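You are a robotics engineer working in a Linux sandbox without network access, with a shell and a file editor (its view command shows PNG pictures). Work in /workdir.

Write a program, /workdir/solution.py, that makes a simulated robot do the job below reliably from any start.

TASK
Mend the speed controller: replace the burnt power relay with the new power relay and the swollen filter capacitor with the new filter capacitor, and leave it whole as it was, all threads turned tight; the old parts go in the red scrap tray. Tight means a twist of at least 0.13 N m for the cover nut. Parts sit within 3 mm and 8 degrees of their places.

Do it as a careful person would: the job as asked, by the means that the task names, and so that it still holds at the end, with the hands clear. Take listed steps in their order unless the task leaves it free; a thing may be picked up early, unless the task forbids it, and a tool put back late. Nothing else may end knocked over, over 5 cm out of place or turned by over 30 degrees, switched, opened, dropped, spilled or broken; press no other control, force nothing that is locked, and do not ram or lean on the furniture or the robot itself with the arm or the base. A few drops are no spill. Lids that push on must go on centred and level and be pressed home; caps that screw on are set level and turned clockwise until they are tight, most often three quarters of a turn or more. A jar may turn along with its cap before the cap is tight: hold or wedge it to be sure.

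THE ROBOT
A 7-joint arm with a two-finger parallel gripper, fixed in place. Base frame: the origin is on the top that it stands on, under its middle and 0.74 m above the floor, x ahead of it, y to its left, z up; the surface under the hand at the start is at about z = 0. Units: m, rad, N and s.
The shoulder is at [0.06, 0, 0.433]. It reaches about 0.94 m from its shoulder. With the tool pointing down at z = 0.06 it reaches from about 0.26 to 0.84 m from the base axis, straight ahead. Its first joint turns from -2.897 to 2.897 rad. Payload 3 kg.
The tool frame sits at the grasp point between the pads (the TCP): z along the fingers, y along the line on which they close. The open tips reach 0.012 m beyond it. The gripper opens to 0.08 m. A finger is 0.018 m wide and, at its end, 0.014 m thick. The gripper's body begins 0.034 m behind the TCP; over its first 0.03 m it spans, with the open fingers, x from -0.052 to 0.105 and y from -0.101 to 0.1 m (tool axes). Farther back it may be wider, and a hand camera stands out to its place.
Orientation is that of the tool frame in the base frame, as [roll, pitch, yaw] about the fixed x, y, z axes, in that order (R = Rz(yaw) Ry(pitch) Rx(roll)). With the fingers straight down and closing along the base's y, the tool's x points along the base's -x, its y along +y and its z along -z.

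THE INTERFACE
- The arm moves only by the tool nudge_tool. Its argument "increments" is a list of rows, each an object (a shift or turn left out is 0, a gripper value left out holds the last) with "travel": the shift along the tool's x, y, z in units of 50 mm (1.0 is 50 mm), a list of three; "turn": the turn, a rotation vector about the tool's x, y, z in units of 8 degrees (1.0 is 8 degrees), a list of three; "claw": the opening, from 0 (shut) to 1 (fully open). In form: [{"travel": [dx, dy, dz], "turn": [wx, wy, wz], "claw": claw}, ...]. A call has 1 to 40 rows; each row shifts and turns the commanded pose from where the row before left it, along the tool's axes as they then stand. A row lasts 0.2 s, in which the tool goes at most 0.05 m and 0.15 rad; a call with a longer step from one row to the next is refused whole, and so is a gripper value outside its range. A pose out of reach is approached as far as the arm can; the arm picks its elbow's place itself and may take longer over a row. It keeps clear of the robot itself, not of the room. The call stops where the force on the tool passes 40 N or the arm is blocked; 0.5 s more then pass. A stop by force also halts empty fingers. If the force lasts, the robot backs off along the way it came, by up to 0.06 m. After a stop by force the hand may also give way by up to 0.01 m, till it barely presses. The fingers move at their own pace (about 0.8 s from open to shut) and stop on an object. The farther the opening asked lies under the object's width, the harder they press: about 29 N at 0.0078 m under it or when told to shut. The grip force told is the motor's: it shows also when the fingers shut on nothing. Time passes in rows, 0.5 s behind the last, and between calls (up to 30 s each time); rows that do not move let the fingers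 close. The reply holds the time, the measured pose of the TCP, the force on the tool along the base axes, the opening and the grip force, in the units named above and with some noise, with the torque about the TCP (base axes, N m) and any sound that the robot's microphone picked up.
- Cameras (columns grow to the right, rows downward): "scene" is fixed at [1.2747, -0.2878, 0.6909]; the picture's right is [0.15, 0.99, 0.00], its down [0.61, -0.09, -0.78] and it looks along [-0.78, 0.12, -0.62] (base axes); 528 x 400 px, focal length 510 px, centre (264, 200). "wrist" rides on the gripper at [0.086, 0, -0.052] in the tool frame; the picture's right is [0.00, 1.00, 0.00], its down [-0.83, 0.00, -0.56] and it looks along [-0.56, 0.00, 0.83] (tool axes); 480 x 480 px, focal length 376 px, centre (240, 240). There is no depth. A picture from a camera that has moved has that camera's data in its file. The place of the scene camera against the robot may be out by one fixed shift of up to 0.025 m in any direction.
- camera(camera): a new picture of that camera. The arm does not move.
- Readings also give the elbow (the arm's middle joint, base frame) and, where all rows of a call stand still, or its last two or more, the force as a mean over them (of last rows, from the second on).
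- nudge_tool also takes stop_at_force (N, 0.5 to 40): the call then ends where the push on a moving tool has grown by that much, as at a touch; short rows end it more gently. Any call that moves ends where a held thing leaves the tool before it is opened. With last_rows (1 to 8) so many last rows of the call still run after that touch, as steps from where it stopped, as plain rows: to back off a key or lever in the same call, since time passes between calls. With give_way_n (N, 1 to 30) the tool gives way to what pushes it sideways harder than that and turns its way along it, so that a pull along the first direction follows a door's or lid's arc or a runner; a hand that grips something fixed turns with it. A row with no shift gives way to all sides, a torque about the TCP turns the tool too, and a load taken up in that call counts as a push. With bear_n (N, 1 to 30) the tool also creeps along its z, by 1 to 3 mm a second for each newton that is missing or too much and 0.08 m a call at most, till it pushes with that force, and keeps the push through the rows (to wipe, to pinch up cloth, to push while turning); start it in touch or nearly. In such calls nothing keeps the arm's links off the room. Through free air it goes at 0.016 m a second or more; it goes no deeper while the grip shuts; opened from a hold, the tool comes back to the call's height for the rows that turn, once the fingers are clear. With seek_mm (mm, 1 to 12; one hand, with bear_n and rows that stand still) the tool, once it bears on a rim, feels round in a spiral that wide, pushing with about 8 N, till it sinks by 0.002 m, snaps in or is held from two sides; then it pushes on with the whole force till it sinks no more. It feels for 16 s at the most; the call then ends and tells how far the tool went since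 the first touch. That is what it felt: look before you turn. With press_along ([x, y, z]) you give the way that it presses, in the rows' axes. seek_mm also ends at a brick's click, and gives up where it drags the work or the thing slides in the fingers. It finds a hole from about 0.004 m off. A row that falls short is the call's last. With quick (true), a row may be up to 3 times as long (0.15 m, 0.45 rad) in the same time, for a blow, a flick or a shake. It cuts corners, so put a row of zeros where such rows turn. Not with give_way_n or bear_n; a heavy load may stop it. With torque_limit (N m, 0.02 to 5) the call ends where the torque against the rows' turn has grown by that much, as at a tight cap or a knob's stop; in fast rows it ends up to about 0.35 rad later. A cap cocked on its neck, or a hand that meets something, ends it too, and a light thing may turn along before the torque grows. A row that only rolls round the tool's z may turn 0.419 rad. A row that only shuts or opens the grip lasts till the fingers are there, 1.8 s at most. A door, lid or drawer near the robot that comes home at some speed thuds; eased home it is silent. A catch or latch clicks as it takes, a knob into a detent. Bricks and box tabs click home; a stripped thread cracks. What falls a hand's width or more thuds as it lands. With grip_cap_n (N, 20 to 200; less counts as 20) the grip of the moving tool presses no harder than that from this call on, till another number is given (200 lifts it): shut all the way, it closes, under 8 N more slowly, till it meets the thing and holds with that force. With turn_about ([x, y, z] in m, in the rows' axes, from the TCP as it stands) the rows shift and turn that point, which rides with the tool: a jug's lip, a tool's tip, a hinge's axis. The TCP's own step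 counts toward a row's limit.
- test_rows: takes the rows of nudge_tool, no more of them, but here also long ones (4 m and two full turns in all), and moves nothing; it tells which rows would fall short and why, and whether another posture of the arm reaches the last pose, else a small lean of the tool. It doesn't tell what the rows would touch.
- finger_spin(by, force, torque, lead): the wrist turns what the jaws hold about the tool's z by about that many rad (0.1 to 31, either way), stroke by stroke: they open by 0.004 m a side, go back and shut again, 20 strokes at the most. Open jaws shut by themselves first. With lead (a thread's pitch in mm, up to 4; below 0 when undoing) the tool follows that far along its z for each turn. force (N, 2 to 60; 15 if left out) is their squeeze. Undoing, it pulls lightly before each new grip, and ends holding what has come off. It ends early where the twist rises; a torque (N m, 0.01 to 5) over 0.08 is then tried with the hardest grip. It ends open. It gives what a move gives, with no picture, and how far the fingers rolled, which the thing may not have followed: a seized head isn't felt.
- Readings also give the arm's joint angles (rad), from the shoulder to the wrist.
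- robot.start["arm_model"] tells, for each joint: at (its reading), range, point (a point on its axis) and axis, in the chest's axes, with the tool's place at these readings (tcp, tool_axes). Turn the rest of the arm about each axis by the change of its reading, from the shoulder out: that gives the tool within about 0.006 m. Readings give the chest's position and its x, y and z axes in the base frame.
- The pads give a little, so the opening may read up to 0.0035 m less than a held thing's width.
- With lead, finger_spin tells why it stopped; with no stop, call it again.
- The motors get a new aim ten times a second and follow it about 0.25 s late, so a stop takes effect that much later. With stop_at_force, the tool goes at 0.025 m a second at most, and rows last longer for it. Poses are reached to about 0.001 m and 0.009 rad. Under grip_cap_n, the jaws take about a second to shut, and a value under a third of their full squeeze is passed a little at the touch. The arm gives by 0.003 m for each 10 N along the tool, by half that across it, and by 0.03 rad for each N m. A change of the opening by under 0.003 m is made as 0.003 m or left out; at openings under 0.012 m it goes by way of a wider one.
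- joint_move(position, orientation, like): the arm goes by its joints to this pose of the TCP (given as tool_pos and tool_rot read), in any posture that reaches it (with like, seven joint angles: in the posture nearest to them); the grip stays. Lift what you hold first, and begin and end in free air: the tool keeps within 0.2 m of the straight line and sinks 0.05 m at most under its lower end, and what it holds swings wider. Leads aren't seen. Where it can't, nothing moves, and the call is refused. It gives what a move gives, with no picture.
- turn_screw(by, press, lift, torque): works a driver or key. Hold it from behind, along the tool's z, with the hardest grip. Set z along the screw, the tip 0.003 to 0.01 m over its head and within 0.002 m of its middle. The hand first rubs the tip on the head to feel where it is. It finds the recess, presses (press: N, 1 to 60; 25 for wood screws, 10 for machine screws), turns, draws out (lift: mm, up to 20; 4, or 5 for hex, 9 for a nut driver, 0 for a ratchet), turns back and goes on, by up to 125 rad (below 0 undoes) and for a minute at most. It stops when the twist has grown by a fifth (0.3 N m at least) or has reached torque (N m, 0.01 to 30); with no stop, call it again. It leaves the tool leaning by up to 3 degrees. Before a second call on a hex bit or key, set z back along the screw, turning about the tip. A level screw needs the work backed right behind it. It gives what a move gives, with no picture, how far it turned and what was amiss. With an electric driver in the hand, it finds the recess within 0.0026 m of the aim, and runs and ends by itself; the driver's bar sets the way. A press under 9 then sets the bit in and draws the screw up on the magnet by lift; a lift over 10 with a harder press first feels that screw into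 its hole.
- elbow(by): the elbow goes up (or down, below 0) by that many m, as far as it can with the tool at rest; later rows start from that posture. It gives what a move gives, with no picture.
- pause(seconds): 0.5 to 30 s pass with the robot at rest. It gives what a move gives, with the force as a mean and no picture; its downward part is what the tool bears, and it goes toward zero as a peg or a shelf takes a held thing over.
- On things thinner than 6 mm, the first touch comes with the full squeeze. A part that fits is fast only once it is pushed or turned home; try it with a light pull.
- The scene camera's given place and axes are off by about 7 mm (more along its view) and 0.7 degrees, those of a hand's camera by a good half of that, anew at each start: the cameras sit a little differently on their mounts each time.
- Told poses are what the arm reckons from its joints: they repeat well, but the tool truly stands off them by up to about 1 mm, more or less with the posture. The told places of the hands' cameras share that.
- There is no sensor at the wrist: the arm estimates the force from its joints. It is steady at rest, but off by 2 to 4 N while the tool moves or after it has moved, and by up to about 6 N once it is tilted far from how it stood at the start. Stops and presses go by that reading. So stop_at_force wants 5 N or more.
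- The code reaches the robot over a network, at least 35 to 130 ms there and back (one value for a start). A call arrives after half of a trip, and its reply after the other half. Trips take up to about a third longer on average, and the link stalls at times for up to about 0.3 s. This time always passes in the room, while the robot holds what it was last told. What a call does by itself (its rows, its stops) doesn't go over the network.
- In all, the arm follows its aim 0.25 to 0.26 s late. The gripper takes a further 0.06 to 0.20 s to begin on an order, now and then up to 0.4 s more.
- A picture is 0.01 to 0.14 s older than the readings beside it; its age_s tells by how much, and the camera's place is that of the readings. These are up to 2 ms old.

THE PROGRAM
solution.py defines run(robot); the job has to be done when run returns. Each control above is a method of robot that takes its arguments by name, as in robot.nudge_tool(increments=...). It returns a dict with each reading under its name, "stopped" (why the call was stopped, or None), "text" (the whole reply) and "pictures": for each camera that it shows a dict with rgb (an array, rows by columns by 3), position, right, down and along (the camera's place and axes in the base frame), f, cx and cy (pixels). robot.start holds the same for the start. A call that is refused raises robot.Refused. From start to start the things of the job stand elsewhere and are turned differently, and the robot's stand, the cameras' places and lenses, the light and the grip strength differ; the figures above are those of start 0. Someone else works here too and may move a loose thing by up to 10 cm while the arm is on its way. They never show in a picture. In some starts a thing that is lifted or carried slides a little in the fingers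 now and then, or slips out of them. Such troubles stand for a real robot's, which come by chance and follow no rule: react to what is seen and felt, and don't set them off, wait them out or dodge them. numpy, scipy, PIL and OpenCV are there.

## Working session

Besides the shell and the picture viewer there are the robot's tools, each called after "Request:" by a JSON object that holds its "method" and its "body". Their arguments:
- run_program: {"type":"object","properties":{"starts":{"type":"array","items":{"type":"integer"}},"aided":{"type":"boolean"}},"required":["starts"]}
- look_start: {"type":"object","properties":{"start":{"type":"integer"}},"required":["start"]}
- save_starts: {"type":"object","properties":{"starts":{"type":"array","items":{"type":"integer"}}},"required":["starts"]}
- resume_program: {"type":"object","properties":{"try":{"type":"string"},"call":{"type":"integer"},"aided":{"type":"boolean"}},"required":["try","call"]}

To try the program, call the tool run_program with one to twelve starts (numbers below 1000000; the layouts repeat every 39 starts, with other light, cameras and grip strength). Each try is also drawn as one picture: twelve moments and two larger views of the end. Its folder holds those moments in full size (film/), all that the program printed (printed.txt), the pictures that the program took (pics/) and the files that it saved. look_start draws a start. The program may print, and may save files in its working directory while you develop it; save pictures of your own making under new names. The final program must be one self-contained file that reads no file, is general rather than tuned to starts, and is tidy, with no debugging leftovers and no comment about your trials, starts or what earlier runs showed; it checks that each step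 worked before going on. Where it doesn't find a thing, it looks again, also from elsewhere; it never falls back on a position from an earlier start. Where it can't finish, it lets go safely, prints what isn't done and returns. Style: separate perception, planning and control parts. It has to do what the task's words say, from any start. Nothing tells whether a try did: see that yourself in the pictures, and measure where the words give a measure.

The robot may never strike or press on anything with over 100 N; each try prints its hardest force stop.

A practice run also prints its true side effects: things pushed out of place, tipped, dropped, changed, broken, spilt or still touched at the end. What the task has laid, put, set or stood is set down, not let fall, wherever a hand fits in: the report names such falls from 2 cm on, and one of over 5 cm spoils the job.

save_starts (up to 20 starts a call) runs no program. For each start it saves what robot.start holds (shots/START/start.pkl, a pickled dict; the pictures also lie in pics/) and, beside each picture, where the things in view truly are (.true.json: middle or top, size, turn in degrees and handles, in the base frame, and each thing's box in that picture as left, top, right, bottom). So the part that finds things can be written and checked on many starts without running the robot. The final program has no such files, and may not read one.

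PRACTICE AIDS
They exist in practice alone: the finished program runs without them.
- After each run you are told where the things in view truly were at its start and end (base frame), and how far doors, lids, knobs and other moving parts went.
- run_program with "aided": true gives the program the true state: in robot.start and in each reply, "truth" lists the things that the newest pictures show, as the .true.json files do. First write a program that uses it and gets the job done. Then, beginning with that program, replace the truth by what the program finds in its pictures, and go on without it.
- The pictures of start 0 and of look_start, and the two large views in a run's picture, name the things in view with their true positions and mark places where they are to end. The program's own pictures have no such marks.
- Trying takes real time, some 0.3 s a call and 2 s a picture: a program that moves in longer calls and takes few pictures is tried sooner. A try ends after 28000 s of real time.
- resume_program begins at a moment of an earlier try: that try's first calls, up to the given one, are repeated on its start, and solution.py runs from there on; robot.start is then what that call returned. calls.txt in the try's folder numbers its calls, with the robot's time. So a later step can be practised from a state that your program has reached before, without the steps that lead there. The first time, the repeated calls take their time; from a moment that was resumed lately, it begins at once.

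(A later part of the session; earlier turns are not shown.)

```bash
cd /workdir && wc -l src/*.py && cat src/00_head.py src/10_things.py src/20_see.py
```

```text
   125 src/00_head.py
   299 src/10_things.py
   345 src/20_see.py
   157 src/22_find.py
   123 src/30_kin.py
   127 src/32_plan.py
   295 src/34_grasp.py
   162 src/40_arm.py
   170 src/42_scout.py
   329 src/44_skills.py
   108 src/50_job.py
  2240 total
"""Mend the speed controller: open it, swap the relay and the capacitor, close it again.

The file has five parts: geometry, the models of the things, perception, planning and control,
followed by the job itself. Poses are 4 x 4 matrices in the base frame unless said otherwise.
The bench frame lies on the table under the middle of the controller, with x along the
controller towards the scrap tray's end of the jig and y towards the leaflet.
"""
import itertools

import cv2
import numpy as np
from scipy.optimize import least_squares
from scipy.spatial.transform import Rotation


class Setback(Exception):
    """A step did not work out; it may be tried again."""


# ------------------------------------------------------------------------------------------------
# Geometry
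# ------------------------------------------------------------------------------------------------

X, Y, Z = np.eye(3)
DEG = np.pi / 180


def frame(position=(0, 0, 0), rotation=np.eye(3)):
    pose = np.eye(4)
    pose[:3, :3], pose[:3, 3] = rotation, position
    return pose


def turn(vector):
    """The rotation matrix of a rotation vector."""
    return Rotation.from_rotvec(vector).as_matrix()


def turn_vector(rotation):
    return Rotation.from_matrix(rotation).as_rotvec()


def level(position, yaw=0.0):
    """An upright pose."""
    return frame(position, turn(yaw * Z))


def yaw_of(pose):
    return np.arctan2(pose[1, 0], pose[0, 0])


def inverse(pose):
    return frame(-pose[:3, :3].T @ pose[:3, 3], pose[:3, :3].T)


def carry(pose, points):
    return np.asarray(points, float) @ pose[:3, :3].T + pose[:3, 3]


def shifted(pose, offset):
    return frame(pose[:3, 3] + offset, pose[:3, :3])


def nudged(pose, step):
    """The pose shifted by step[:3] and turned about its own origin by step[3:]."""
    return frame(pose[:3, 3] + step[:3], turn(step[3:]) @ pose[:3, :3])


def gap(pose, other):
    """The distance and the angle between two poses."""
    return (np.linalg.norm(pose[:3, 3] - other[:3, 3]),
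            np.linalg.norm(turn_vector(pose[:3, :3].T @ other[:3, :3])))


def unit(vector):
    return vector / np.linalg.norm(vector, axis=-1, keepdims=True)


def least_turn(start, end):
    """The smallest rotation that takes one unit vector to another."""
    axis = np.cross(start, end)
    sine = np.linalg.norm(axis)
    return turn(axis / max(sine, 1e-12) * np.arctan2(sine, start @ end))


def hand_axes(heading, tilt=0.0):
    """Tool axes with the fingers down. The camera looks along the heading; a tilt lifts it."""
    return turn(heading * Z) @ np.diag([-1.0, 1.0, -1.0]) @ turn(tilt * Y)


class Block:
    """A box in space, given by its corners in the axes of a pose."""

    def __init__(self, pose, low, high, colour=None):
        low, high = np.array(low, float), np.array(high, float)
        self.pose = pose @ frame((low + high) / 2)
        self.half = (high - low) / 2
        self.colour = colour
        self.top = self.pose[2, 3] + np.abs(self.pose[2, :3]) @ self.half

    def distance(self, points):
        """How far the points lie outside of the box (below 0 inside)."""
        beyond = np.abs((points - self.pose[:3, 3]) @ self.pose[:3, :3]) - self.half
        outside = np.sqrt((np.maximum(beyond, 0) ** 2).sum(axis=-1))
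        return outside + np.minimum(beyond.max(axis=-1), 0)

    def edge_points(self):
        corners = np.array(list(itertools.product((-1, 1), repeat=3))) * self.half
        ends = [(a, b) for a, b in itertools.combinations(corners, 2) if (a != b).sum() == 1]
        return carry(self.pose, np.vstack([np.linspace(a, b, 8) for a, b in ends]))

    def may_hide(self, eye, point):
        """False if one face of the box has both the eye and the point on its outer side."""
        eye, point = carry(inverse(self.pose), [eye, point])
        return not ((np.minimum(eye, point) > self.half) | (np.maximum(eye, point) < -self.half)).any()

    def hides(self, eye, points):
        """Whether the box stands between the eye and each point."""
        start = (eye - self.pose[:3, 3]) @ self.pose[:3, :3]
        way = (points - eye) @ self.pose[:3, :3] + 1e-12
        near, far = (-self.half - start) / way, (self.half - start) / way
        enter, leave = np.minimum(near, far).max(axis=-1), np.maximum(near, far).min(axis=-1)
        return (enter < leave) & (enter < 1) & (leave > 0)


# ------------------------------------------------------------------------------------------------
# The things
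# ------------------------------------------------------------------------------------------------

def circle(radius, corners=24):
    angles = np.arange(corners) * 2 * np.pi / corners
    return radius * np.c_[np.cos(angles), np.sin(angles)]


def oblong(half_x, half_y, bevel=0.0005):
    x, y = half_x - bevel, half_y - bevel
    return np.array([(half_x, -y), (half_x, y), (x, half_y), (-x, half_y),
                     (-half_x, y), (-half_x, -y), (-x, -half_y), (x, -half_y)])


class Solid:
    """A nearly convex body made of a stack of outlines.

    The colours are those of its bottom, of each band between two outlines and of its top.
    "vague" stands for faces whose colour depends too much on the light to be of use.
    """

    def __init__(self, layers, colours, middle=(0, 0)):
        count = len(layers[0][1])
        self.corners = np.vstack([np.c_[outline + middle, np.full(count, z)] for z, outline in layers])
        ring = np.arange(count)
        self.faces, face_colours = [ring[::-1]], [colours[0]]
        for band in range(len(layers) - 1):
            for a, b in zip(ring, np.roll(ring, -1)):
                self.faces.append(np.array([a, b, b + count, a + count]) + band * count)
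                face_colours.append(colours[band + 1])
        self.faces.append(ring + (len(layers) - 1) * count)
        self.colours = np.array(face_colours + [colours[-1]])
        self.middles = np.array([self.corners[face].mean(axis=0) for face in self.faces])
        self.normals = unit(np.array([np.cross(self.corners[face], self.corners[np.roll(face, -1)]).sum(axis=0)
                                      for face in self.faces]))
        owner = {(a, b): index for index, face in enumerate(self.faces)
                 for a, b in zip(face, np.roll(face, -1))}
        self.edges = np.array(list(owner))
        self.own_face = np.array(list(owner.values()))
        self.other_face = np.array([owner[b, a] for a, b in owner])

    def facing(self, eye):
        """How squarely each face is turned to an eye in the body's own axes; below 0 it is hidden."""
        return (unit(eye - self.middles) * self.normals).sum(axis=1)

    def border(self, eye, colour):
        """The ends of the edges round what shows in that colour, anticlockwise as seen."""
        showing = self.facing(eye) > 0
        seen = showing & (self.colours == colour)
        beyond = ~seen & ~(showing & (self.colours == "vague"))
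        return self.corners[self.edges[seen[self.own_face] & beyond[self.other_face]]]


def prism(outline, low, high, colour, middle=(0, 0), sides=None):
    """A mark: an upright prism and its colour."""
    return Solid([(low, outline), (high, outline)], [colour, sides or colour, colour], middle), colour


class Kind:
    """The size and the looks of a thing, about its own middle and with its own z up.

    Its marks are the coloured patches whose borders are measured, each a solid and a colour;
    the first is its body. A mark without a colour only hides what lies behind it.
    """

    def __init__(self, half, marks, is_round=False):
        self.half, self.marks, self.is_round = np.array(half), marks, is_round
        self.colour = marks[0][1]

    def extent(self, pose, way=Z):
        """How far the thing reaches from its middle along a direction."""
        share = np.abs(way @ pose[:3, :3])
        if self.is_round:
            return self.half[0] * np.hypot(share[0], share[1]) + self.half[2] * share[2]
        return self.half @ share

    def up(self, pose):
        """The direction, in its own axes, that points up when it settles flat from that pose."""
        way = pose[2, :3]
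        if self.is_round and abs(way[2]) < 0.7:
            return unit(way * [1, 1, 0])
        index = 2 if self.is_round else np.argmax(np.abs(way))
        return np.sign(way[index]) * np.eye(3)[index]

    def resting(self, pose, floor):
        """The nearest pose in which it lies flat on a floor of that height."""
        flat = frame(pose[:3, 3], least_turn(pose[:3, :3] @ self.up(pose), Z) @ pose[:3, :3])
        flat[2, 3] = floor + self.extent(flat)
        return flat

    def rests(self):
        """The ways in which it may lie on a level top, at every twelfth of a turn that matters."""
        on_end = [np.eye(3), turn(np.pi * X)]
        on_side = [turn(np.pi / 2 * X)] + ([] if self.is_round else [turn(np.pi / 2 * Y)])
        ways = itertools.chain(itertools.product(on_end, range(1 if self.is_round else 6)),
                               itertools.product(on_side, range(12)))
        return [turn(30 * DEG * step * Z) @ way for way, step in ways]


def relay_kind():
    outer, inner = oblong(0.014, 0.01, 0.0011), oblong(0.0129, 0.0089, 1e-5)
    layers = [(-0.014, outer), (-0.007, outer), (-0.00699, inner), (-0.0058, outer), (0.0129, outer), (0.014, inner)]
    return Kind((0.014, 0.01, 0.014), [(Solid(layers, ["black"] * 3 + ["orange"] * 4), "orange")])


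def capacitor_kind(top_colour):
    layers = [(-0.015, circle(0.0103)), (-0.0143, circle(0.011)), (0.0143, circle(0.011)),
              (0.015, circle(0.0103)), (0.01502, circle(0.0092))]
    return Kind((0.011, 0.011, 0.015), [(Solid(layers, ["blue"] * 5 + [top_colour]), "blue")], is_round=True)


def nut_disc(x=0.0, z=0.0):
    layers = [(-0.0035, 0.0103), (-0.003, 0.0109), (0.0059, 0.0109), (0.0065, 0.0103), (0.00651, 0.0025)]
    return Solid([(z + height, circle(radius)) for height, radius in layers], ["red"] * 5 + ["bore"], (x, 0))


# Heights are above the table; places are in the bench frame.
JIG_LOW, JIG_HIGH = (-0.3, -0.13, 0.0), (0.3, 0.11, 0.008)
JIG_TOP = JIG_HIGH[2]
BOARD_TOP, SOCKET_TOP = 0.032, 0.038
COVER_SEAT, COVER_HALF_HEIGHT = 0.048, 0.028
FAN_HALF, FAN_HEIGHT = 0.02, 0.015
STUD_X, STUD_TOP = 0.064, 0.083
NUT_SEAT, NUT_ON_TIP = 0.0825, 0.088
THREAD_PITCH = 0.0008
TRAY_WALL = 0.004
RELAY_PLACE, CAPACITOR_PLACE = (-0.024, -0.02), (0.026, -0.02)
LEAFLET_WIDTH, LEAFLET_LENGTH, LEAFLET_LEAN = 0.42, 0.297, 26.6 * DEG

RELAY = relay_kind()
CAPACITOR = capacitor_kind("silver")
SWOLLEN_CAPACITOR = capacitor_kind("brown")
NUT = Kind((0.011, 0.011, 0.0065), [(nut_disc(), "red"), (prism(circle(0.007), -0.0065, -0.0035, "brass")[0], None)],
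           is_round=True)
TRAY = Kind((0.063, 0.048, 0.011), [prism(oblong(0.063, 0.048), -0.011, 0.011, "red")])
SHELL_MARKS = [
    prism(oblong(0.08, 0.052, 0.002), -COVER_HALF_HEIGHT, COVER_HALF_HEIGHT, "slate", sides="vague"),
    prism(oblong(FAN_HALF, FAN_HALF, 0.002), COVER_HALF_HEIGHT, COVER_HALF_HEIGHT + 0.0125, "not slate",
          sides="vague")]
COVER = Kind((0.08, 0.052, COVER_HALF_HEIGHT), SHELL_MARKS + [
    prism(circle(0.0035), COVER_HALF_HEIGHT - 0.0001, COVER_HALF_HEIGHT, "not slate", (x, 0))
    for x in (STUD_X, -STUD_X)])
CLOSED_COVER = Kind(COVER.half, SHELL_MARKS + [
    (nut_disc(x, NUT_SEAT - COVER_SEAT), "red") for x in (STUD_X, -STUD_X)])

# The fixtures have their origin on the board's top, or at the stud's tip.
BOARD = Kind((0.072, 0.044, 0), [prism(oblong(0.072, 0.044, 0.002), -0.0001, 0, "green")])
RELAY_SOCKET = Kind((0.016, 0.012, 0), [prism(oblong(0.016, 0.012), 0, SOCKET_TOP - BOARD_TOP, "not green")])
CAPACITOR_SOCKET = Kind((0.0135, 0.0135, 0), [prism(circle(0.0135), 0, SOCKET_TOP - BOARD_TOP, "not green")],
                        is_round=True)
STUD = Kind((0.0025, 0.0025, 0), [(Solid(
    [(-0.007, circle(0.0025)), (-0.004, circle(0.0025)), (-0.0007, circle(0.0025)), (0, circle(0.0018))],
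    ["vague", "vague"] + ["not slate"] * 3), "not slate")], is_round=True)


class Thing:
    """One thing on the bench: its pose (None while it is lost), or how it lies in the hand."""

    def __init__(self, name, kind, fitted=False):
        self.name, self.kind, self.fitted = name, kind, fitted
        self.pose = self.in_hand = None
        self.last_axes = np.eye(3)

    def lose(self):
        self.last_axes, self.pose, self.in_hand, self.fitted = self.pose[:3, :3], None, None, False

    def find(self, pose):
        """Note a new sighting. The cover looks the same from both ends, so it counts as turned least."""
        if pose is not None:
            before = self.last_axes if self.pose is None else self.pose[:3, :3]
            reverse = self.kind is COVER and pose[:3, 0] @ before[:, 0] < 0
            self.pose = pose @ level((0, 0, 0), np.pi * reverse)

    @property
    def place(self):
        return self.pose[:3, 3]

    @property
    def upright(self):
        return self.pose[2, 2] > 0.9

    def blocks(self):
        pose, half, colour = self.pose, self.kind.half, self.kind.colour
        x, y, z = half
        if self.kind is COVER:
            return [Block(pose, -half, half, colour),
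                    Block(pose, (-FAN_HALF, -FAN_HALF, z), (FAN_HALF, FAN_HALF, z + FAN_HEIGHT))]
        if self.kind is TRAY:
            walls = [Block(side, low, half, colour) for side in (pose, pose @ level((0, 0, 0), np.pi))
                     for low in ((x - TRAY_WALL, -y, -z), (-x, y - TRAY_WALL, -z))]
            return walls + [Block(pose, -half, (x, y, TRAY_WALL - z), colour)]
        return [Block(pose, -half, half, colour)]


class World:
    """What is known of the bench."""

    def __init__(self):
        self.bench = None
        self.leaflet = None
        self.chart, self.bare_table = None, None
        self.cover = Thing("cover", COVER, fitted=True)
        self.nuts = [Thing(name, NUT, fitted=True) for name in ("first nut", "second nut")]
        self.old_relay = Thing("burnt relay", RELAY, fitted=True)
        self.old_capacitor = Thing("swollen capacitor", SWOLLEN_CAPACITOR, fitted=True)
        self.new_relay = Thing("new relay", RELAY)
        self.new_capacitor = Thing("new capacitor", CAPACITOR)
        self.tray = Thing("scrap tray", TRAY)
        self.things = [self.cover, self.tray, *self.nuts, self.new_relay, self.new_capacitor,
                       self.old_relay, self.old_capacitor]
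        self.old_one = {self.new_relay: self.old_relay, self.new_capacitor: self.old_capacitor}

    def set_bench(self, bench):
        """Place the controller, and with it all that is fitted to it."""
        for thing in self.things:
            if thing.fitted and thing.pose is not None:
                thing.pose = bench @ inverse(self.bench) @ thing.pose
< truncated lines 357-504 >
... = cv2.GaussianBlur(self.rgb, (0, 0), 0.7)
        red, green, blue = smooth.transpose(2, 0, 1)
        top = smooth.max(axis=2) + 6
        strength = (top - 6 - smooth.min(axis=2)) / top
        warmth = (green - blue) / np.maximum(red - blue, 1)
        if colour == "red":
            return ramp((red - np.maximum(green, blue)) / top, 0.16, 0.32) * ramp(warmth, 0.3, 0.2)
        if colour == "orange":
            return ramp((red - blue) / top, 0.27, 0.42) * ramp(warmth, 0.15, 0.23) * ramp(warmth, 0.78, 0.68)
        if colour == "brass":
            return np.maximum(ramp((red - blue) / top, 0.2, 0.3) * ramp(warmth, 0.3, 0.45), ramp(green, 225, 245))
        if colour == "blue":
            off_hue = np.maximum(1.2 * (green - red), 0.15 * (red - green))
            return ramp((blue - green - off_hue) / top, 0.04, 0.14)
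        if colour == "slate":
            return (ramp((blue - red) / top, 0.07, 0.15) * ramp((blue - green) / top, -0.02, 0.02)
                    * ramp(blue - red, 4, 9))
        if colour == "green":
            return ramp((green - np.maximum(red, blue)) / top, 0.04, 0.12)
        around = cv2.dilate(cv2.blur(top, (7, 7)), np.ones((41, 41), np.uint8))
        return ramp(top / around, 0.5, 0.36) * np.maximum(ramp(strength, 0.4, 0.28), ramp(warmth, 0.2, 0.12))

    def clear(self, blocks, colour=None, point=None):
        """Where the picture can tell about a thing of that colour at that point: 1, else 0.

        Left out are the fingers, things of the same colour and things that stand in front.
        """
        mask = self.blind.copy()
        for block in blocks:
            alike = block.colour is not None and block.colour in (colour, "any")
            if alike or (point is not None and block.may_hide(self.eye, point) and block.distance(point) > 0):
                self.shade(mask, block.edge_points())
        mask[[0, -1]] = mask[:, [0, -1]] = 1
        return 1 - np.float32(cv2.dilate(mask, np.ones((5, 5), np.uint8)))


def trace(view, clear, solid, colour, pose, reach):
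    """Find the border of a coloured patch in a picture, within reach (in pixels) of the model.

    Gives points of the model, the outward direction of the border there, where it was found,
    and the number of places that were tried.
    """
    ends = solid.border(carry(inverse(pose), view.eye), colour)
    along = np.diff(view.project(carry(pose, ends)), axis=1)[:, 0]
    lengths = np.linalg.norm(along, axis=1) + 1e-9
    total = lengths.sum()
    if total < 6:
        return np.zeros((0, 3)), np.zeros((0, 2)), np.zeros((0, 2)), 0
    places = np.arange(1, total, max(2.0, total / 160))
    edge = np.searchsorted(np.cumsum(lengths), places)
    share = ((np.cumsum(lengths)[edge] - places) / lengths[edge])[:, None]
    points = ends[edge, 0] * share + ends[edge, 1] * (1 - share)
    outward = along[edge, ::-1] * [-1, 1] / lengths[edge, None]
    expected = view.project(carry(pose, points))

    offsets = np.arange(-np.ceil(reach) - 2, np.ceil(reach) + 2.1, 0.5)
    line = expected[:, None] + offsets[:, None] * outward[:, None]
    sums = np.cumsum(sample(view.tint(colour), line), axis=1)
    drop = (sums[:, 4:-4] - sums[:, :-8] - sums[:, 8:] + sums[:, 4:-4]) / 4
    best = np.argmax(drop - 0.35 * np.abs(offsets[4:-4] + 0.25) / reach, axis=1)
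    found = expected + (offsets[4:-4][best, None] + 0.25) * outward
    tried = sample(clear, expected[None])[0] > 0.99
    good = tried & (drop[np.arange(len(best)), best] > 0.35) & (sample(clear, found[None])[0] > 0.99)

    across = sample(view.rgb, found[:, None] + np.arange(-2, 2.1, 0.5)[:, None] * outward[:, None])
    contrast = across[:, 0] - across[:, -1]
    inner = ((across - across[:, -1:]) * contrast[:, None]).sum(axis=2) / ((contrast ** 2).sum(axis=1)[:, None] + 1)
    found += np.clip(0.5 * np.clip(inner, 0, 1).sum(axis=1) - 2.25, -1, 1)[:, None] * outward
    return points[good], outward[good], found[good], tried.sum()


# How far a fit may shift (m) and turn (rad) a thing along and about x, y and z.
ON_THE_LEVEL = np.array([0.02, 0.02, 1e-5, 1e-4, 1e-4, 0.4])
ANY_WAY = np.array([0.02, 0.02, 0.003, 0.1, 0.1, 0.4])
TUMBLED = np.array([0.03, 0.03, 0.03, 0.5, 0.5, 0.5])
UPRIGHT = np.array([0.005, 0.005, 0.003, 1e-4, 1e-4, 0.05])
IN_THE_JAWS = np.array([0.003, 0.0004, 0.002, 0.01, 0.03, 0.01])


class Study:
    """Measures one kind of thing near a point in some views."""

    def __init__(self, views, kind, point, blocks=()):
        self.kind = kind
        self.sights = [(view, view.clear(blocks, kind.colour, point)) for view in views]

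    def traces(self, pose, reach):
        """For each view and mark, the view and what `trace` gives; the reach is in metres."""
        return [(view, *trace(view, clear, solid, colour, pose, np.clip(reach * view.scale(pose[:3, 3]), 2, 40)))
                for view, clear in self.sights for solid, colour in self.kind.marks]

    def fit(self, start, freedom, reaches=(0.006, 0.003, 0.0015, 0.0008)):
        """The pose near the start at which the model's borders lie on those in the pictures."""
        change = np.zeros(6)
        if self.kind.is_round:
            freedom = np.r_[freedom[:3], np.where(np.abs(start[:3, 2]) > 0.9, 1e-4, freedom[3:])]
        for reach in reaches:
            traces = [each for each in self.traces(nudged(start, change), reach) if len(each[1])]
            for _ in range(3):
                pose = nudged(start, change)
                normal, right = np.diag(freedom ** -2.0), -change / freedom ** 2
                for view, points, outward, found, _ in traces:
                    placed = carry(pose, points)
                    local = (placed - view.eye) @ view.pose[:3, :3]
                    miss = ((found - view.project(placed)) * outward).sum(axis=1)
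                    slope = np.c_[outward, -(outward * local[:, :2]).sum(axis=1) / local[:, 2]]
                    slope = view.focal * slope / local[:, 2:] @ view.pose[:3, :3].T
                    slope = np.c_[slope, np.cross(placed - pose[:3, 3], slope)]
                    usual = max(0.7, 0.4 * reach * view.scale(pose[:3, 3]))
                    weighted = slope.T * 0.25 / (1 + (miss / usual) ** 2)
                    normal, right = normal + weighted @ slope, right + weighted @ miss
                change = change + np.linalg.solve(normal, right)
        return nudged(start, change)

    def matched(self, pose):
        """The share of the model's visible borders that the pictures show where it has them."""
        traces = self.traces(pose, 0.001)
        close = sum((np.abs(((found - view.project(carry(pose, points))) * outward).sum(axis=1)) < 1.5).sum()
                    for view, points, outward, found, _ in traces)
        return close / max(20, sum(each[-1] for each in traces))

    def likeness(self, pose):
        """How well the thing, drawn at that pose, matches the pictures: about 1 at best.

        Also gives the largest share of it that shows in one of them.
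        """
        common, either, accents, whole, showing = 0.0, 1e-9, 0.0, 1e-9, 0.0
        for view, clear in self.sights:
            margin = 0.004 * view.scale(pose[:3, 3])
            outline = view.project(carry(pose, np.vstack([solid.corners for solid, _ in self.kind.marks])))
            low = np.maximum(outline.min(axis=0) - margin, 0).astype(int)
            high = np.minimum(outline.max(axis=0) + margin, clear.shape[::-1]).astype(int)
            if (high - low < 4).any():
                continue
            window = slice(low[1], high[1]), slice(low[0], high[0])
            drawn = self._draw(view, pose, low, high)
            weight = clear[window] * (1 - drawn.get("vague", 0))
            weight *= cv2.distanceTransform(np.uint8(sum(drawn.values()) == 0), cv2.DIST_L2, 3) < margin
            body, tint = drawn.get(self.kind.colour, 0), view.tint(self.kind.colour)[window]
            common += (np.minimum(body, tint) * weight).sum()
            either += (np.maximum(body, tint) * weight).sum()
            for accent in drawn.keys() & {"black", "brass"}:
                accents += (drawn[accent] * (2 * view.tint(accent)[window] - 1) * weight).sum()
            whole += (sum(drawn.values()) * weight).sum()
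            area = cv2.contourArea(cv2.convexHull(np.float32(outline)))
            showing = max(showing, (sum(drawn.values()) * clear[window]).sum() / (area + 1))
        return common / either * (1 + 0.7 * accents / whole), showing

    def _draw(self, view, pose, low, high):
        """For each colour, the pixels of a window where the thing shows in it; grazed faces are vague."""
        canvas, names = np.zeros((high - low)[::-1], np.uint8), [self.kind.colour]
        eye = carry(inverse(pose), view.eye)
        for solid, _ in sorted(self.kind.marks, key=lambda mark: mark[0].corners[:, 2].mean() * eye[2]):
            pixels = np.int32((view.project(carry(pose, solid.corners)) - low) * 16)
            facing = solid.facing(eye)
            for face in np.argsort(facing)[(facing <= 0).sum():]:
                name = solid.colours[face] if facing[face] > 0.35 else "vague"
                if name not in names:
                    names.append(name)
                cv2.fillConvexPoly(canvas, pixels[solid.faces[face]], names.index(name) + 1, shift=4)
        return {name: np.float32(canvas == index + 1) for index, name in enumerate(names)}


class Chart:
    """A level grid on which pictures are laid out as if seen from straight above."""

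    def __init__(self, pose, x_range, y_range, step):
        self.pose, self.step = pose, step
        self.x, self.y = np.meshgrid(np.arange(*x_range, step), np.arange(*y_range, step))
        self.points = carry(pose, np.dstack([self.x, self.y, np.zeros_like(self.x)]))

    def lay_out(self, views, colour, height, blocks=()):
        """The colour's share at that height in each view, and where each view tells it."""
        pixels = [view.project(self.points + height * Z) for view in views]
        told = np.array([sample(view.clear(blocks, colour), each) for view, each in zip(views, pixels)])
        return np.array([sample(view.tint(colour), each) for view, each in zip(views, pixels)]) * told, told

    def read(self, layer, points):
        """The values of a layer at a table of points in the base frame."""
        local = carry(inverse(self.pose), points)[..., :2]
        return sample(layer, (local - (self.x[0, 0], self.y[0, 0])) / self.step)

    def search(self, views, pattern, height, radius, yaws=(0.0,), blocks=(), count=3):
        """The level poses where a pattern matches best, with their scores, best first.

        The pattern gives, for arrays of x and y, a list of (colour, weight, region).
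        """
        span = np.arange(-int(radius / self.step), int(radius / self.step) + 1) * self.step
        x, y = np.meshgrid(span, span)
        layers, scores = {}, []
        for yaw in yaws:
            score = 0
            for colour, weight, region in pattern(x * np.cos(yaw) + y * np.sin(yaw), y * np.cos(yaw) - x * np.sin(yaw)):
                if colour not in layers:
                    shares, told = self.lay_out(views, colour, height, blocks)
                    layers[colour] = shares.sum(axis=0) / np.maximum(told.sum(axis=0), 1)
                score = score + weight * cv2.filter2D(layers[colour], -1, np.float32(region / region.sum()))
            scores.append(score)
        best, which = np.max(scores, axis=0), np.argmax(scores, axis=0)
        peaks = []
        for _ in range(count):
            cell = np.unravel_index(np.argmax(best), best.shape)
            peaks.append((best[cell], level(self.points[cell] + height * Z, yaw_of(self.pose) + yaws[which[cell]])))
            best[np.hypot(self.x - self.x[cell], self.y - self.y[cell]) < 0.8 * radius] = -9
        return peaks


def within(x, y, half_x, half_y):
    return (np.abs(x) < half_x) & (np.abs(y) < half_y)


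def cover_pattern(x, y):
    top, fan = within(x, y, 0.078, 0.05), within(x, y, 0.016, 0.016)
    return [("slate", 1.0, top & ~within(x, y, 0.026, 0.026)), ("slate", -0.5, fan),
            ("slate", -0.7, within(x, y, 0.1, 0.072) & ~within(x, y, 0.085, 0.057))]


def closed_pattern(x, y):
    nuts = [np.hypot(x - at, y) < 0.01 for at in (STUD_X, -STUD_X)]
    top = within(x, y, 0.078, 0.05) & ~within(x, y, 0.026, 0.026) & (np.hypot(np.abs(x) - STUD_X, y) > 0.02)
    return [("slate", 0.5, top), ("red", -1.0, top), ("slate", -0.2, within(x, y, 0.016, 0.016)),
            ("red", 0.3, nuts[0]), ("red", 0.3, nuts[1])]


def tray_pattern(x, y):
    inside = within(x, y, 0.063, 0.048)
    return [("red", 1.0, inside), ("red", -1.0, within(x, y, 0.08, 0.065) & ~inside)]


def spot_pattern(kind):
    def pattern(x, y):
        radius = np.hypot(x, y)
        colours = (kind.colour, "brass") if kind is NUT else (kind.colour,)
        return [(colour, 1.0, radius < 0.012) for colour in colours] + [
            (colour, -1.0, (radius > 0.021) & (radius < 0.028)) for colour in colours]
    return pattern


HALF_TURN = np.arange(0, 180, 6) * DEG


def find_controller(views):
    """Likely poses of the bench frame, best first; its x points towards the robot's side."""
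    chart = Chart(np.eye(4), (-0.3, 1.1), (-1.0, 1.0), 0.005)
    benches = []
    for score, pose in chart.search(views, closed_pattern, 0.082, 0.1, HALF_TURN):
        if score > 0.75:
            away = pose[:2, 0] @ pose[:2, 3] > 0
            benches.append(level((*pose[:2, 3], 0), yaw_of(pose) + away * np.pi))
    return benches


def calibrate(views, bench):
    """The error of the hand camera's mount and the bench frame, from views of the closed cover."""
    def unpack(values):
        return nudged(np.eye(4), values[:6]), nudged(cover, np.r_[values[6:8], 0, 0, 0, values[8]])

    def misses(values):
        correction, pose = unpack(values)
        for view in views:
            view.pose = view.told @ correction
        return np.concatenate([((found - view.project(carry(pose, points))) * outward).sum(axis=1)
                               for view, points, outward, found, _ in traces] + [2 * values / spread])

    cover = bench @ frame((0, 0, COVER_SEAT))
    spread = np.array([0.006, 0.006, 0.01] + [0.01] * 3 + [0.05, 0.05, 0.5])
    traces, values = [], np.zeros(9)
    for view in views:
        study = Study([view], CLOSED_COVER, cover[:3, 3])
        pose = study.fit(cover, ON_THE_LEVEL + [0, 0, 0.01, 0.005, 0.005, 0], (0.016, 0.012, 0.008, 0.005, 0.003, 0.0015))
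        traces += study.traces(pose, 0.0015)
    for _ in range(3):
        values = least_squares(misses, values, loss="soft_l1", f_scale=0.5, x_scale=spread).x
        misses(values)
        traces = Study(views, CLOSED_COVER, cover[:3, 3]).traces(unpack(values)[1], 0.0012)
    correction, pose = unpack(values)
    return correction, level((*pose[:2, 3], 0), yaw_of(pose)), Study(views, CLOSED_COVER, cover[:3, 3]).matched(pose)
```

```bash
cd /workdir && cat src/22_find.py
```

```text
def bench_chart(bench, step):
    return Chart(bench, (-0.46, 0.5), (-0.25, 0.3), step)


def map_table(views, bench):
    """A chart of the bench, where the green table lies bare on it, and the leaflet's pose or None."""
    chart = bench_chart(bench, 0.003)
    shares, told = chart.lay_out(views, "green", 0.0)
    bare, seen = shares.max(axis=0), told.max(axis=0)
    along, across = np.meshgrid(np.linspace(-0.18, 0.18, 60), np.linspace(-0.012, 0.012, 8))
    strip = np.dstack([along, across, 0 * along])
    best, leaflet = 0.3, None
    for y, yaw in itertools.product(np.arange(0.12, 0.27, 0.003), np.arange(-20, 21) * DEG):
        foot = bench @ level((0, y, 0), yaw)
        points = carry(foot, strip)
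        green, known = chart.read(bare, points), chart.read(seen, points).min(axis=0) > 0.9
        contrast = (green[:4].mean(axis=0) - green[4:].mean(axis=0)) @ known / max(known.sum(), 25)
        if contrast > best:
            best, leaflet = contrast, foot @ frame(rotation=turn(-LEAFLET_LEAN * X))
    return chart, bare, leaflet


def measure(study, start, floor, reaches=(0.007, 0.004, 0.002, 0.001)):
    """Fit a loose thing, flat on its floor unless the pictures say otherwise."""
    free = study.fit(start, ANY_WAY, reaches)
    flat = study.kind.resting(free, floor)
    distance, angle = gap(free, flat)
    return study.fit(flat, ON_THE_LEVEL, (0.002, 0.001)) if distance < 0.003 and angle < 6 * DEG else free


def study_of(thing, point, views, world):
    seeing = [view for view in views if (np.abs(view.project(point) - view.centre) < view.centre + 20).all()]
    return Study(seeing, thing.kind, point, world.obstacles(but=[thing]))


def landing(eye, point, thing, world):
    """Where on the line of sight through a point the middle of a small thing would lie on its floor."""
    for height in np.arange(0.1, 0, -0.002):
        spot = eye + (point - eye) * (height - eye[2]) / (point[2] - eye[2])
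        if abs(height - world.floor_under(spot, thing) - thing.kind.half[2]) < 0.002:
            break
    return spot


def guesses_for(thing, views, world, near):
    """For each place where a small thing may be, the poses in which it may lie there."""
    kind, blocks = thing.kind, world.obstacles(but=[thing])
    if near is None:
        chart, height = bench_chart(world.bench, 0.003), 0.025
    else:
        chart, height = Chart(level((*near[:2], 0)), (-0.05, 0.05), (-0.05, 0.05), 0.002), near[2]
    peaks = [(score, view, pose[:3, 3]) for view in views
             for score, pose in chart.search([view], spot_pattern(kind), height, 0.03, blocks=blocks, count=4)]
    spots = []
    for score, view, point in sorted(peaks, key=lambda peak: -peak[0]):
        spot = landing(view.eye, point, thing, world)
        if score > 0.1 and all(np.linalg.norm(spot - other) > 0.012 for other in spots):
            spots.append(spot)
    return [[kind.resting(frame(spot, rest), world.floor_under(spot, thing)) for rest in kind.rests()]
            for spot in spots[:5]]


def small_sightings(thing, views, world, near):
    """Fits of a small thing, each with its study."""
    for starts in guesses_for(thing, views, world, near):
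        study = study_of(thing, starts[0][:3, 3], views, world)
        rough = [study.fit(start, ON_THE_LEVEL, (0.008, 0.004)) for start in starts]
        for start in sorted(rough, key=lambda pose: -study.likeness(pose)[0])[:6]:
            yield study, measure(study, start, world.floor_under(start[:3, 3], thing))


def large_sightings(thing, views, world):
    """The best fits of the cover or the tray, each with its study. The cover may lean on something."""
    kind = thing.kind
    peaks = bench_chart(world.bench, 0.004).search(
        views, cover_pattern if kind is COVER else tray_pattern, JIG_TOP + 2 * kind.half[2], 0.12, HALF_TURN,
        world.obstacles(but=[thing]), count=2)
    for peak in [pose for score, pose in peaks if score > 0.3]:
        floor = world.floor_under(peak[:3, 3], thing)
        study, flat = study_of(thing, peak[:3, 3], views, world), kind.resting(peak, floor)
        poses = [measure(study, flat, floor)]
        if kind is COVER and study.matched(poses[0]) < 0.8:
            leans = np.vstack([(0, 0), circle(0.25, 4), circle(0.55, 8)])
            for lean, yaw in itertools.product(leans, (0, -0.3, 0.3)):
                start = nudged(flat, np.r_[0, 0, 0.025, lean, yaw])
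                poses.append(measure(study, study.fit(start, TUMBLED, (0.03, 0.03, 0.02, 0.015, 0.01)), floor))
        best = max(poses, key=study.matched)
        if study.matched(best) > 0.5:
            yield study, best


def look_for(thing, views, world, near=None):
    """The pose of a loose thing in these views, or None; with `near`, a small one only round that point."""
    if not views:
        return None
    best, found = 0.5, None
    large = thing.kind in (COVER, TRAY)
    for study, pose in large_sightings(thing, views, world) if large else small_sightings(thing, views, world, near):
        likeness, showing = study.likeness(pose)
        if likeness > best and showing > 0.4:
            best, found = likeness, pose
    return found


def has_gone(thing, views, world):
    """Whether the views show the thing's place, but not the thing in it."""
    study = study_of(thing, thing.place, views, world)
    pose = study.fit(thing.pose, ON_THE_LEVEL, (0.005, 0.003))
    likeness, showing = study.likeness(pose)
    return showing > 0.5 and (likeness < 0.38 or gap(pose, thing.pose)[0] > 0.008)


def measure_in_jaws(view, kind, before, down):
    """How a held thing lies now, and how well that matches; all in the tool frame.

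    It may have slid some way, down or out along the fingers.
    """
    study = Study([view], kind, before[:3, 3])
    centred = shifted(before, -before[1, 3] * Y)
    slides = [0 * Z] + [way * length for way in (Z, unit(down * [1, 0, 1])) for length in (0.004, 0.008, 0.012)]
    poses = [study.fit(shifted(centred, slide), IN_THE_JAWS, (0.003, 0.002, 0.001, 0.0006)) for slide in slides]
    matches = [study.matched(pose) - 10 * gap(pose, centred)[0] for pose in poses]
    best = poses[np.argmax(matches)]
    return best, study.matched(best)


def top_face(view, thing, half_x, half_y):
    """The colours on the middle of the thing's top, in rows along its x, and where they lie."""
    x, y = np.meshgrid(np.linspace(-half_x, half_x, 50), np.linspace(-half_y, half_y, 32))
    points = carry(thing.pose, np.dstack([x, y, np.full_like(x, thing.kind.half[2])]))
    return sample(view.rgb, view.project(points)), x, y


def is_worn(part, views):
    """Whether an upright part has the scorched or the brown top of an old one."""
    signs = []
    for view in views:
        if part.kind is RELAY:
            brightness = top_face(view, part, 0.011, 0.007)[0].sum(axis=2)
            signs.append((brightness < 0.65 * np.percentile(brightness, 90)).mean())
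        else:
            red, _, blue = top_face(view, part, 0.005, 0.005)[0].mean(axis=(0, 1))
            signs.append((red - blue) / (red + 1))
    return np.median(signs) > 0.25


def lettering_side(relay, views):
    """Above 0 if the long line of the relay's lettering lies on its +y half, else below."""
    balance = 0.0
    for view in views:
        colours, x, y = top_face(view, relay, 0.011, 0.007)
        brightness = colours.sum(axis=2)
        ink = np.maximum(0, 0.9 - brightness / np.percentile(brightness, 70))
        balance += (ink * np.sign(y) * (np.abs(x) > 0.005)).mean()
    return balance
```

```bash
cd /workdir && sed -n 228,300p src/10_things.py; sed -n 1,82p src/20_see.py
```

```text
            part.pose = bench @ frame((*place, BOARD_TOP + part.kind.half[2]))

    def ground(self):
        """The table and the jig."""
        table = Block(np.eye(4), (-2, -2, -1), (2, 2, 0))
        return [table] if self.bench is None else [table, Block(self.bench, JIG_LOW, JIG_HIGH)]

    def ground_height(self, points):
        local = carry(inverse(self.bench), points)[..., :2]
        return JIG_TOP * ((local > JIG_LOW[:2]) & (local < JIG_HIGH[:2])).all(axis=-1)

    def floor_under(self, point, thing):
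        """The height of what the thing would lie on at that place."""
        def over(pose, half):
            return pose is not None and (np.abs(carry(inverse(pose), point)) < half)[:2].all()

        if thing.kind not in (COVER, TRAY):
            if self.cover.in_hand is None and over(self.cover.pose, COVER.half):
                return self.cover.pose[2, 3] + COVER_HALF_HEIGHT
            if over(self.tray.pose, TRAY.half):
                return self.tray.pose[2, 3] - TRAY.half[2] + TRAY_WALL
            if over(self.bench, BOARD.half):
                return BOARD_TOP
        return float(self.ground_height(point))

    def on_controller(self, thing):
        return (np.abs(carry(inverse(self.bench), thing.place)) < COVER.half + 0.012)[:2].all()

    def in_tray(self, pose):
        if pose is None or self.tray.pose is None:
            return False
        return (np.abs(carry(inverse(self.tray.pose), pose[:3, 3])) < TRAY.half + [-0.01, -0.01, 0.005]).all()

    def controller(self):
        """The controller without its cover, its nuts and the parts that plug in."""
        pieces = [((-0.083, -0.055, 0), (0.083, 0.055, 0.02)), ((-0.078, -0.05, 0), (0.078, 0.05, BOARD_TOP)),
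                  ((-0.053, 0.019, 0), (0.003, 0.041, 0.058)), ((0.017, 0.015, 0), (0.043, 0.041, 0.056), "orange")]
        for (x, y), half, top in ((RELAY_PLACE, RELAY_SOCKET.half, SOCKET_TOP), ((STUD_X, 0), (0.005, 0.005), STUD_TOP),
                                  (CAPACITOR_PLACE, CAPACITOR_SOCKET.half, SOCKET_TOP),
                                  ((-STUD_X, 0), (0.005, 0.005), STUD_TOP)):
            pieces.append(((x - half[0], y - half[1], 0), (x + half[0], y + half[1], top)))
        return [Block(self.bench, *piece) for piece in pieces]

    def surroundings(self):
        """The robot's own stand, the leaflet and the clutter at the back of the bench."""
        blocks = [Block(np.eye(4), (-0.21, -0.13, 0), (0.16, 0.26, 0.1)),
                  Block(np.eye(4), (-0.12, -0.08, 0), (0.14, 0.08, 0.5)),
                  Block(np.eye(4), (-0.19, 0.15, 0), (-0.08, 0.26, 0.9))]
        if self.bench is None:
            return blocks + [Block(np.eye(4), (0.2, -1, 0), (1.2, 1, 0.27))]
        blocks.append(Block(self.bench, (-0.5, 0.19, 0), (0.48, 0.5, 0.06)))
        if self.leaflet is None:
            unsure = self.bench @ frame((0, 0.09, 0), turn(-LEAFLET_LEAN * X))
            return blocks + [Block(unsure, (-0.33, 0, 0), (0.33, 0.2, LEAFLET_LENGTH), "any")]
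        side = LEAFLET_WIDTH / 2 + 0.04
        return blocks + [Block(self.leaflet, (-side, -0.004, 0), (side, 0.15, LEAFLET_LENGTH + 0.005), "any")]

    def obstacles(self, but=()):
        """All that stands on the ground, but for these things and what is in the hand."""
        blocks = self.surroundings() + ([] if self.bench is None else self.controller())
        for thing in self.things:
            if thing.pose is not None and thing.in_hand is None and thing not in but:
                blocks += thing.blocks()
        return blocks

    def loose(self):
        return [thing for thing in self.things if not thing.fitted and thing.in_hand is None]

    def held(self):
        return next((thing for thing in self.things if thing.in_hand is not None), None)


# ------------------------------------------------------------------------------------------------
# Perception
# ------------------------------------------------------------------------------------------------

def ramp(value, start, end):
    return np.clip((value - start) / (end - start), 0, 1)


def sample(image, pixels):
    """The image between its pixels, at a table of places."""
    pixels = pixels.astype(np.float32)
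    return cv2.remap(image, pixels[..., 0], pixels[..., 1], cv2.INTER_LINEAR, borderValue=0)


def colour_cast(pictures):
    """The tint of a camera and the light, judged by the things that are nearly grey."""
    pixels = np.vstack([picture["rgb"][::4, ::4].reshape(-1, 3) for picture in pictures]).astype(float)
    pixels = pixels[(pixels.max(axis=1) < 250) & (pixels.mean(axis=1) > np.percentile(pixels.mean(axis=1), 60))]
    cast = np.ones(3)
    for limit in (0.2, 0.12, 0.08):
        grey = pixels[1 - (pixels / cast).min(axis=1) / (pixels / cast).max(axis=1) < limit]
        if len(grey) > 50:
            cast = np.median(grey / grey.mean(axis=1, keepdims=True), axis=0)
    return cast


class View:
    """One picture and the place of its camera."""

    def __init__(self, picture, cast, correction=np.eye(4)):
        self.told = frame(picture["position"], turn(turn_vector(
            np.c_[picture["right"], picture["down"], picture["along"]])))
        self.pose = self.told @ correction
        self.focal = picture["f"]
        self.centre = np.array([picture["cx"], picture["cy"]]) - 0.5
        self.rgb = (picture["rgb"] / cast).astype(np.float32)
        self.blind = np.zeros(self.rgb.shape[:2], np.uint8)
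        self.tints = {}

    @property
    def eye(self):
        return self.pose[:3, 3]

    def project(self, points):
        local = (np.asarray(points) - self.eye) @ self.pose[:3, :3]
        return np.clip(self.centre + self.focal * local[..., :2] / np.maximum(local[..., 2:], 1e-4), -5e3, 5e3)

    def scale(self, point):
        """Pixels to a metre at a point."""
        return self.focal / max(0.03, (point - self.eye) @ self.pose[:3, 2])

    def shade(self, mask, points):
        """Fill in what a convex body with these points covers."""
        points = points[(points - self.eye) @ self.pose[:3, 2] > 0.01]
        if len(points) > 2:
            cv2.fillConvexPoly(mask, cv2.convexHull(np.int32(self.project(points).round())), 1)

    def tint(self, colour):
        """How much each pixel has of a colour, from 0 to 1."""
        if colour not in self.tints:
            self.tints[colour] = np.float32(self._tint(colour))
        return self.tints[colour]

    def _tint(self, colour):
        if colour.startswith("not "):
            return 1 - self.tint(colour[4:])
        smooth = cv2.GaussianBlur(self.rgb, (0, 0), 0.7)
        red, green, blue = smooth.transpose(2, 0, 1)
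        top = smooth.max(axis=2) + 6
        strength = (top - 6 - smooth.min(axis=2)) / top
        warmth = (green - blue) / np.maximum(red - blue, 1)
        if colour == "red":
            return ramp((red - np.maximum(green, blue)) / top, 0.16, 0.32) * ramp(warmth, 0.3, 0.2)
        if colour == "orange":
            return ramp((red - blue) / top, 0.27, 0.42) * ramp(warmth, 0.15, 0.23) * ramp(warmth, 0.78, 0.68)
        if colour == "brass":
            return np.maximum(ramp((red - blue) / top, 0.2, 0.3) * ramp(warmth, 0.3, 0.45), ramp(green, 225, 245))
        if colour == "blue":
            off_hue = np.maximum(1.2 * (green - red), 0.15 * (red - green))
            return ramp((blue - green - off_hue) / top, 0.04, 0.14)
        if colour == "slate":
            return (ramp((blue - red) / top, 0.07, 0.15) * ramp((blue - green) / top, -0.02, 0.02)
```

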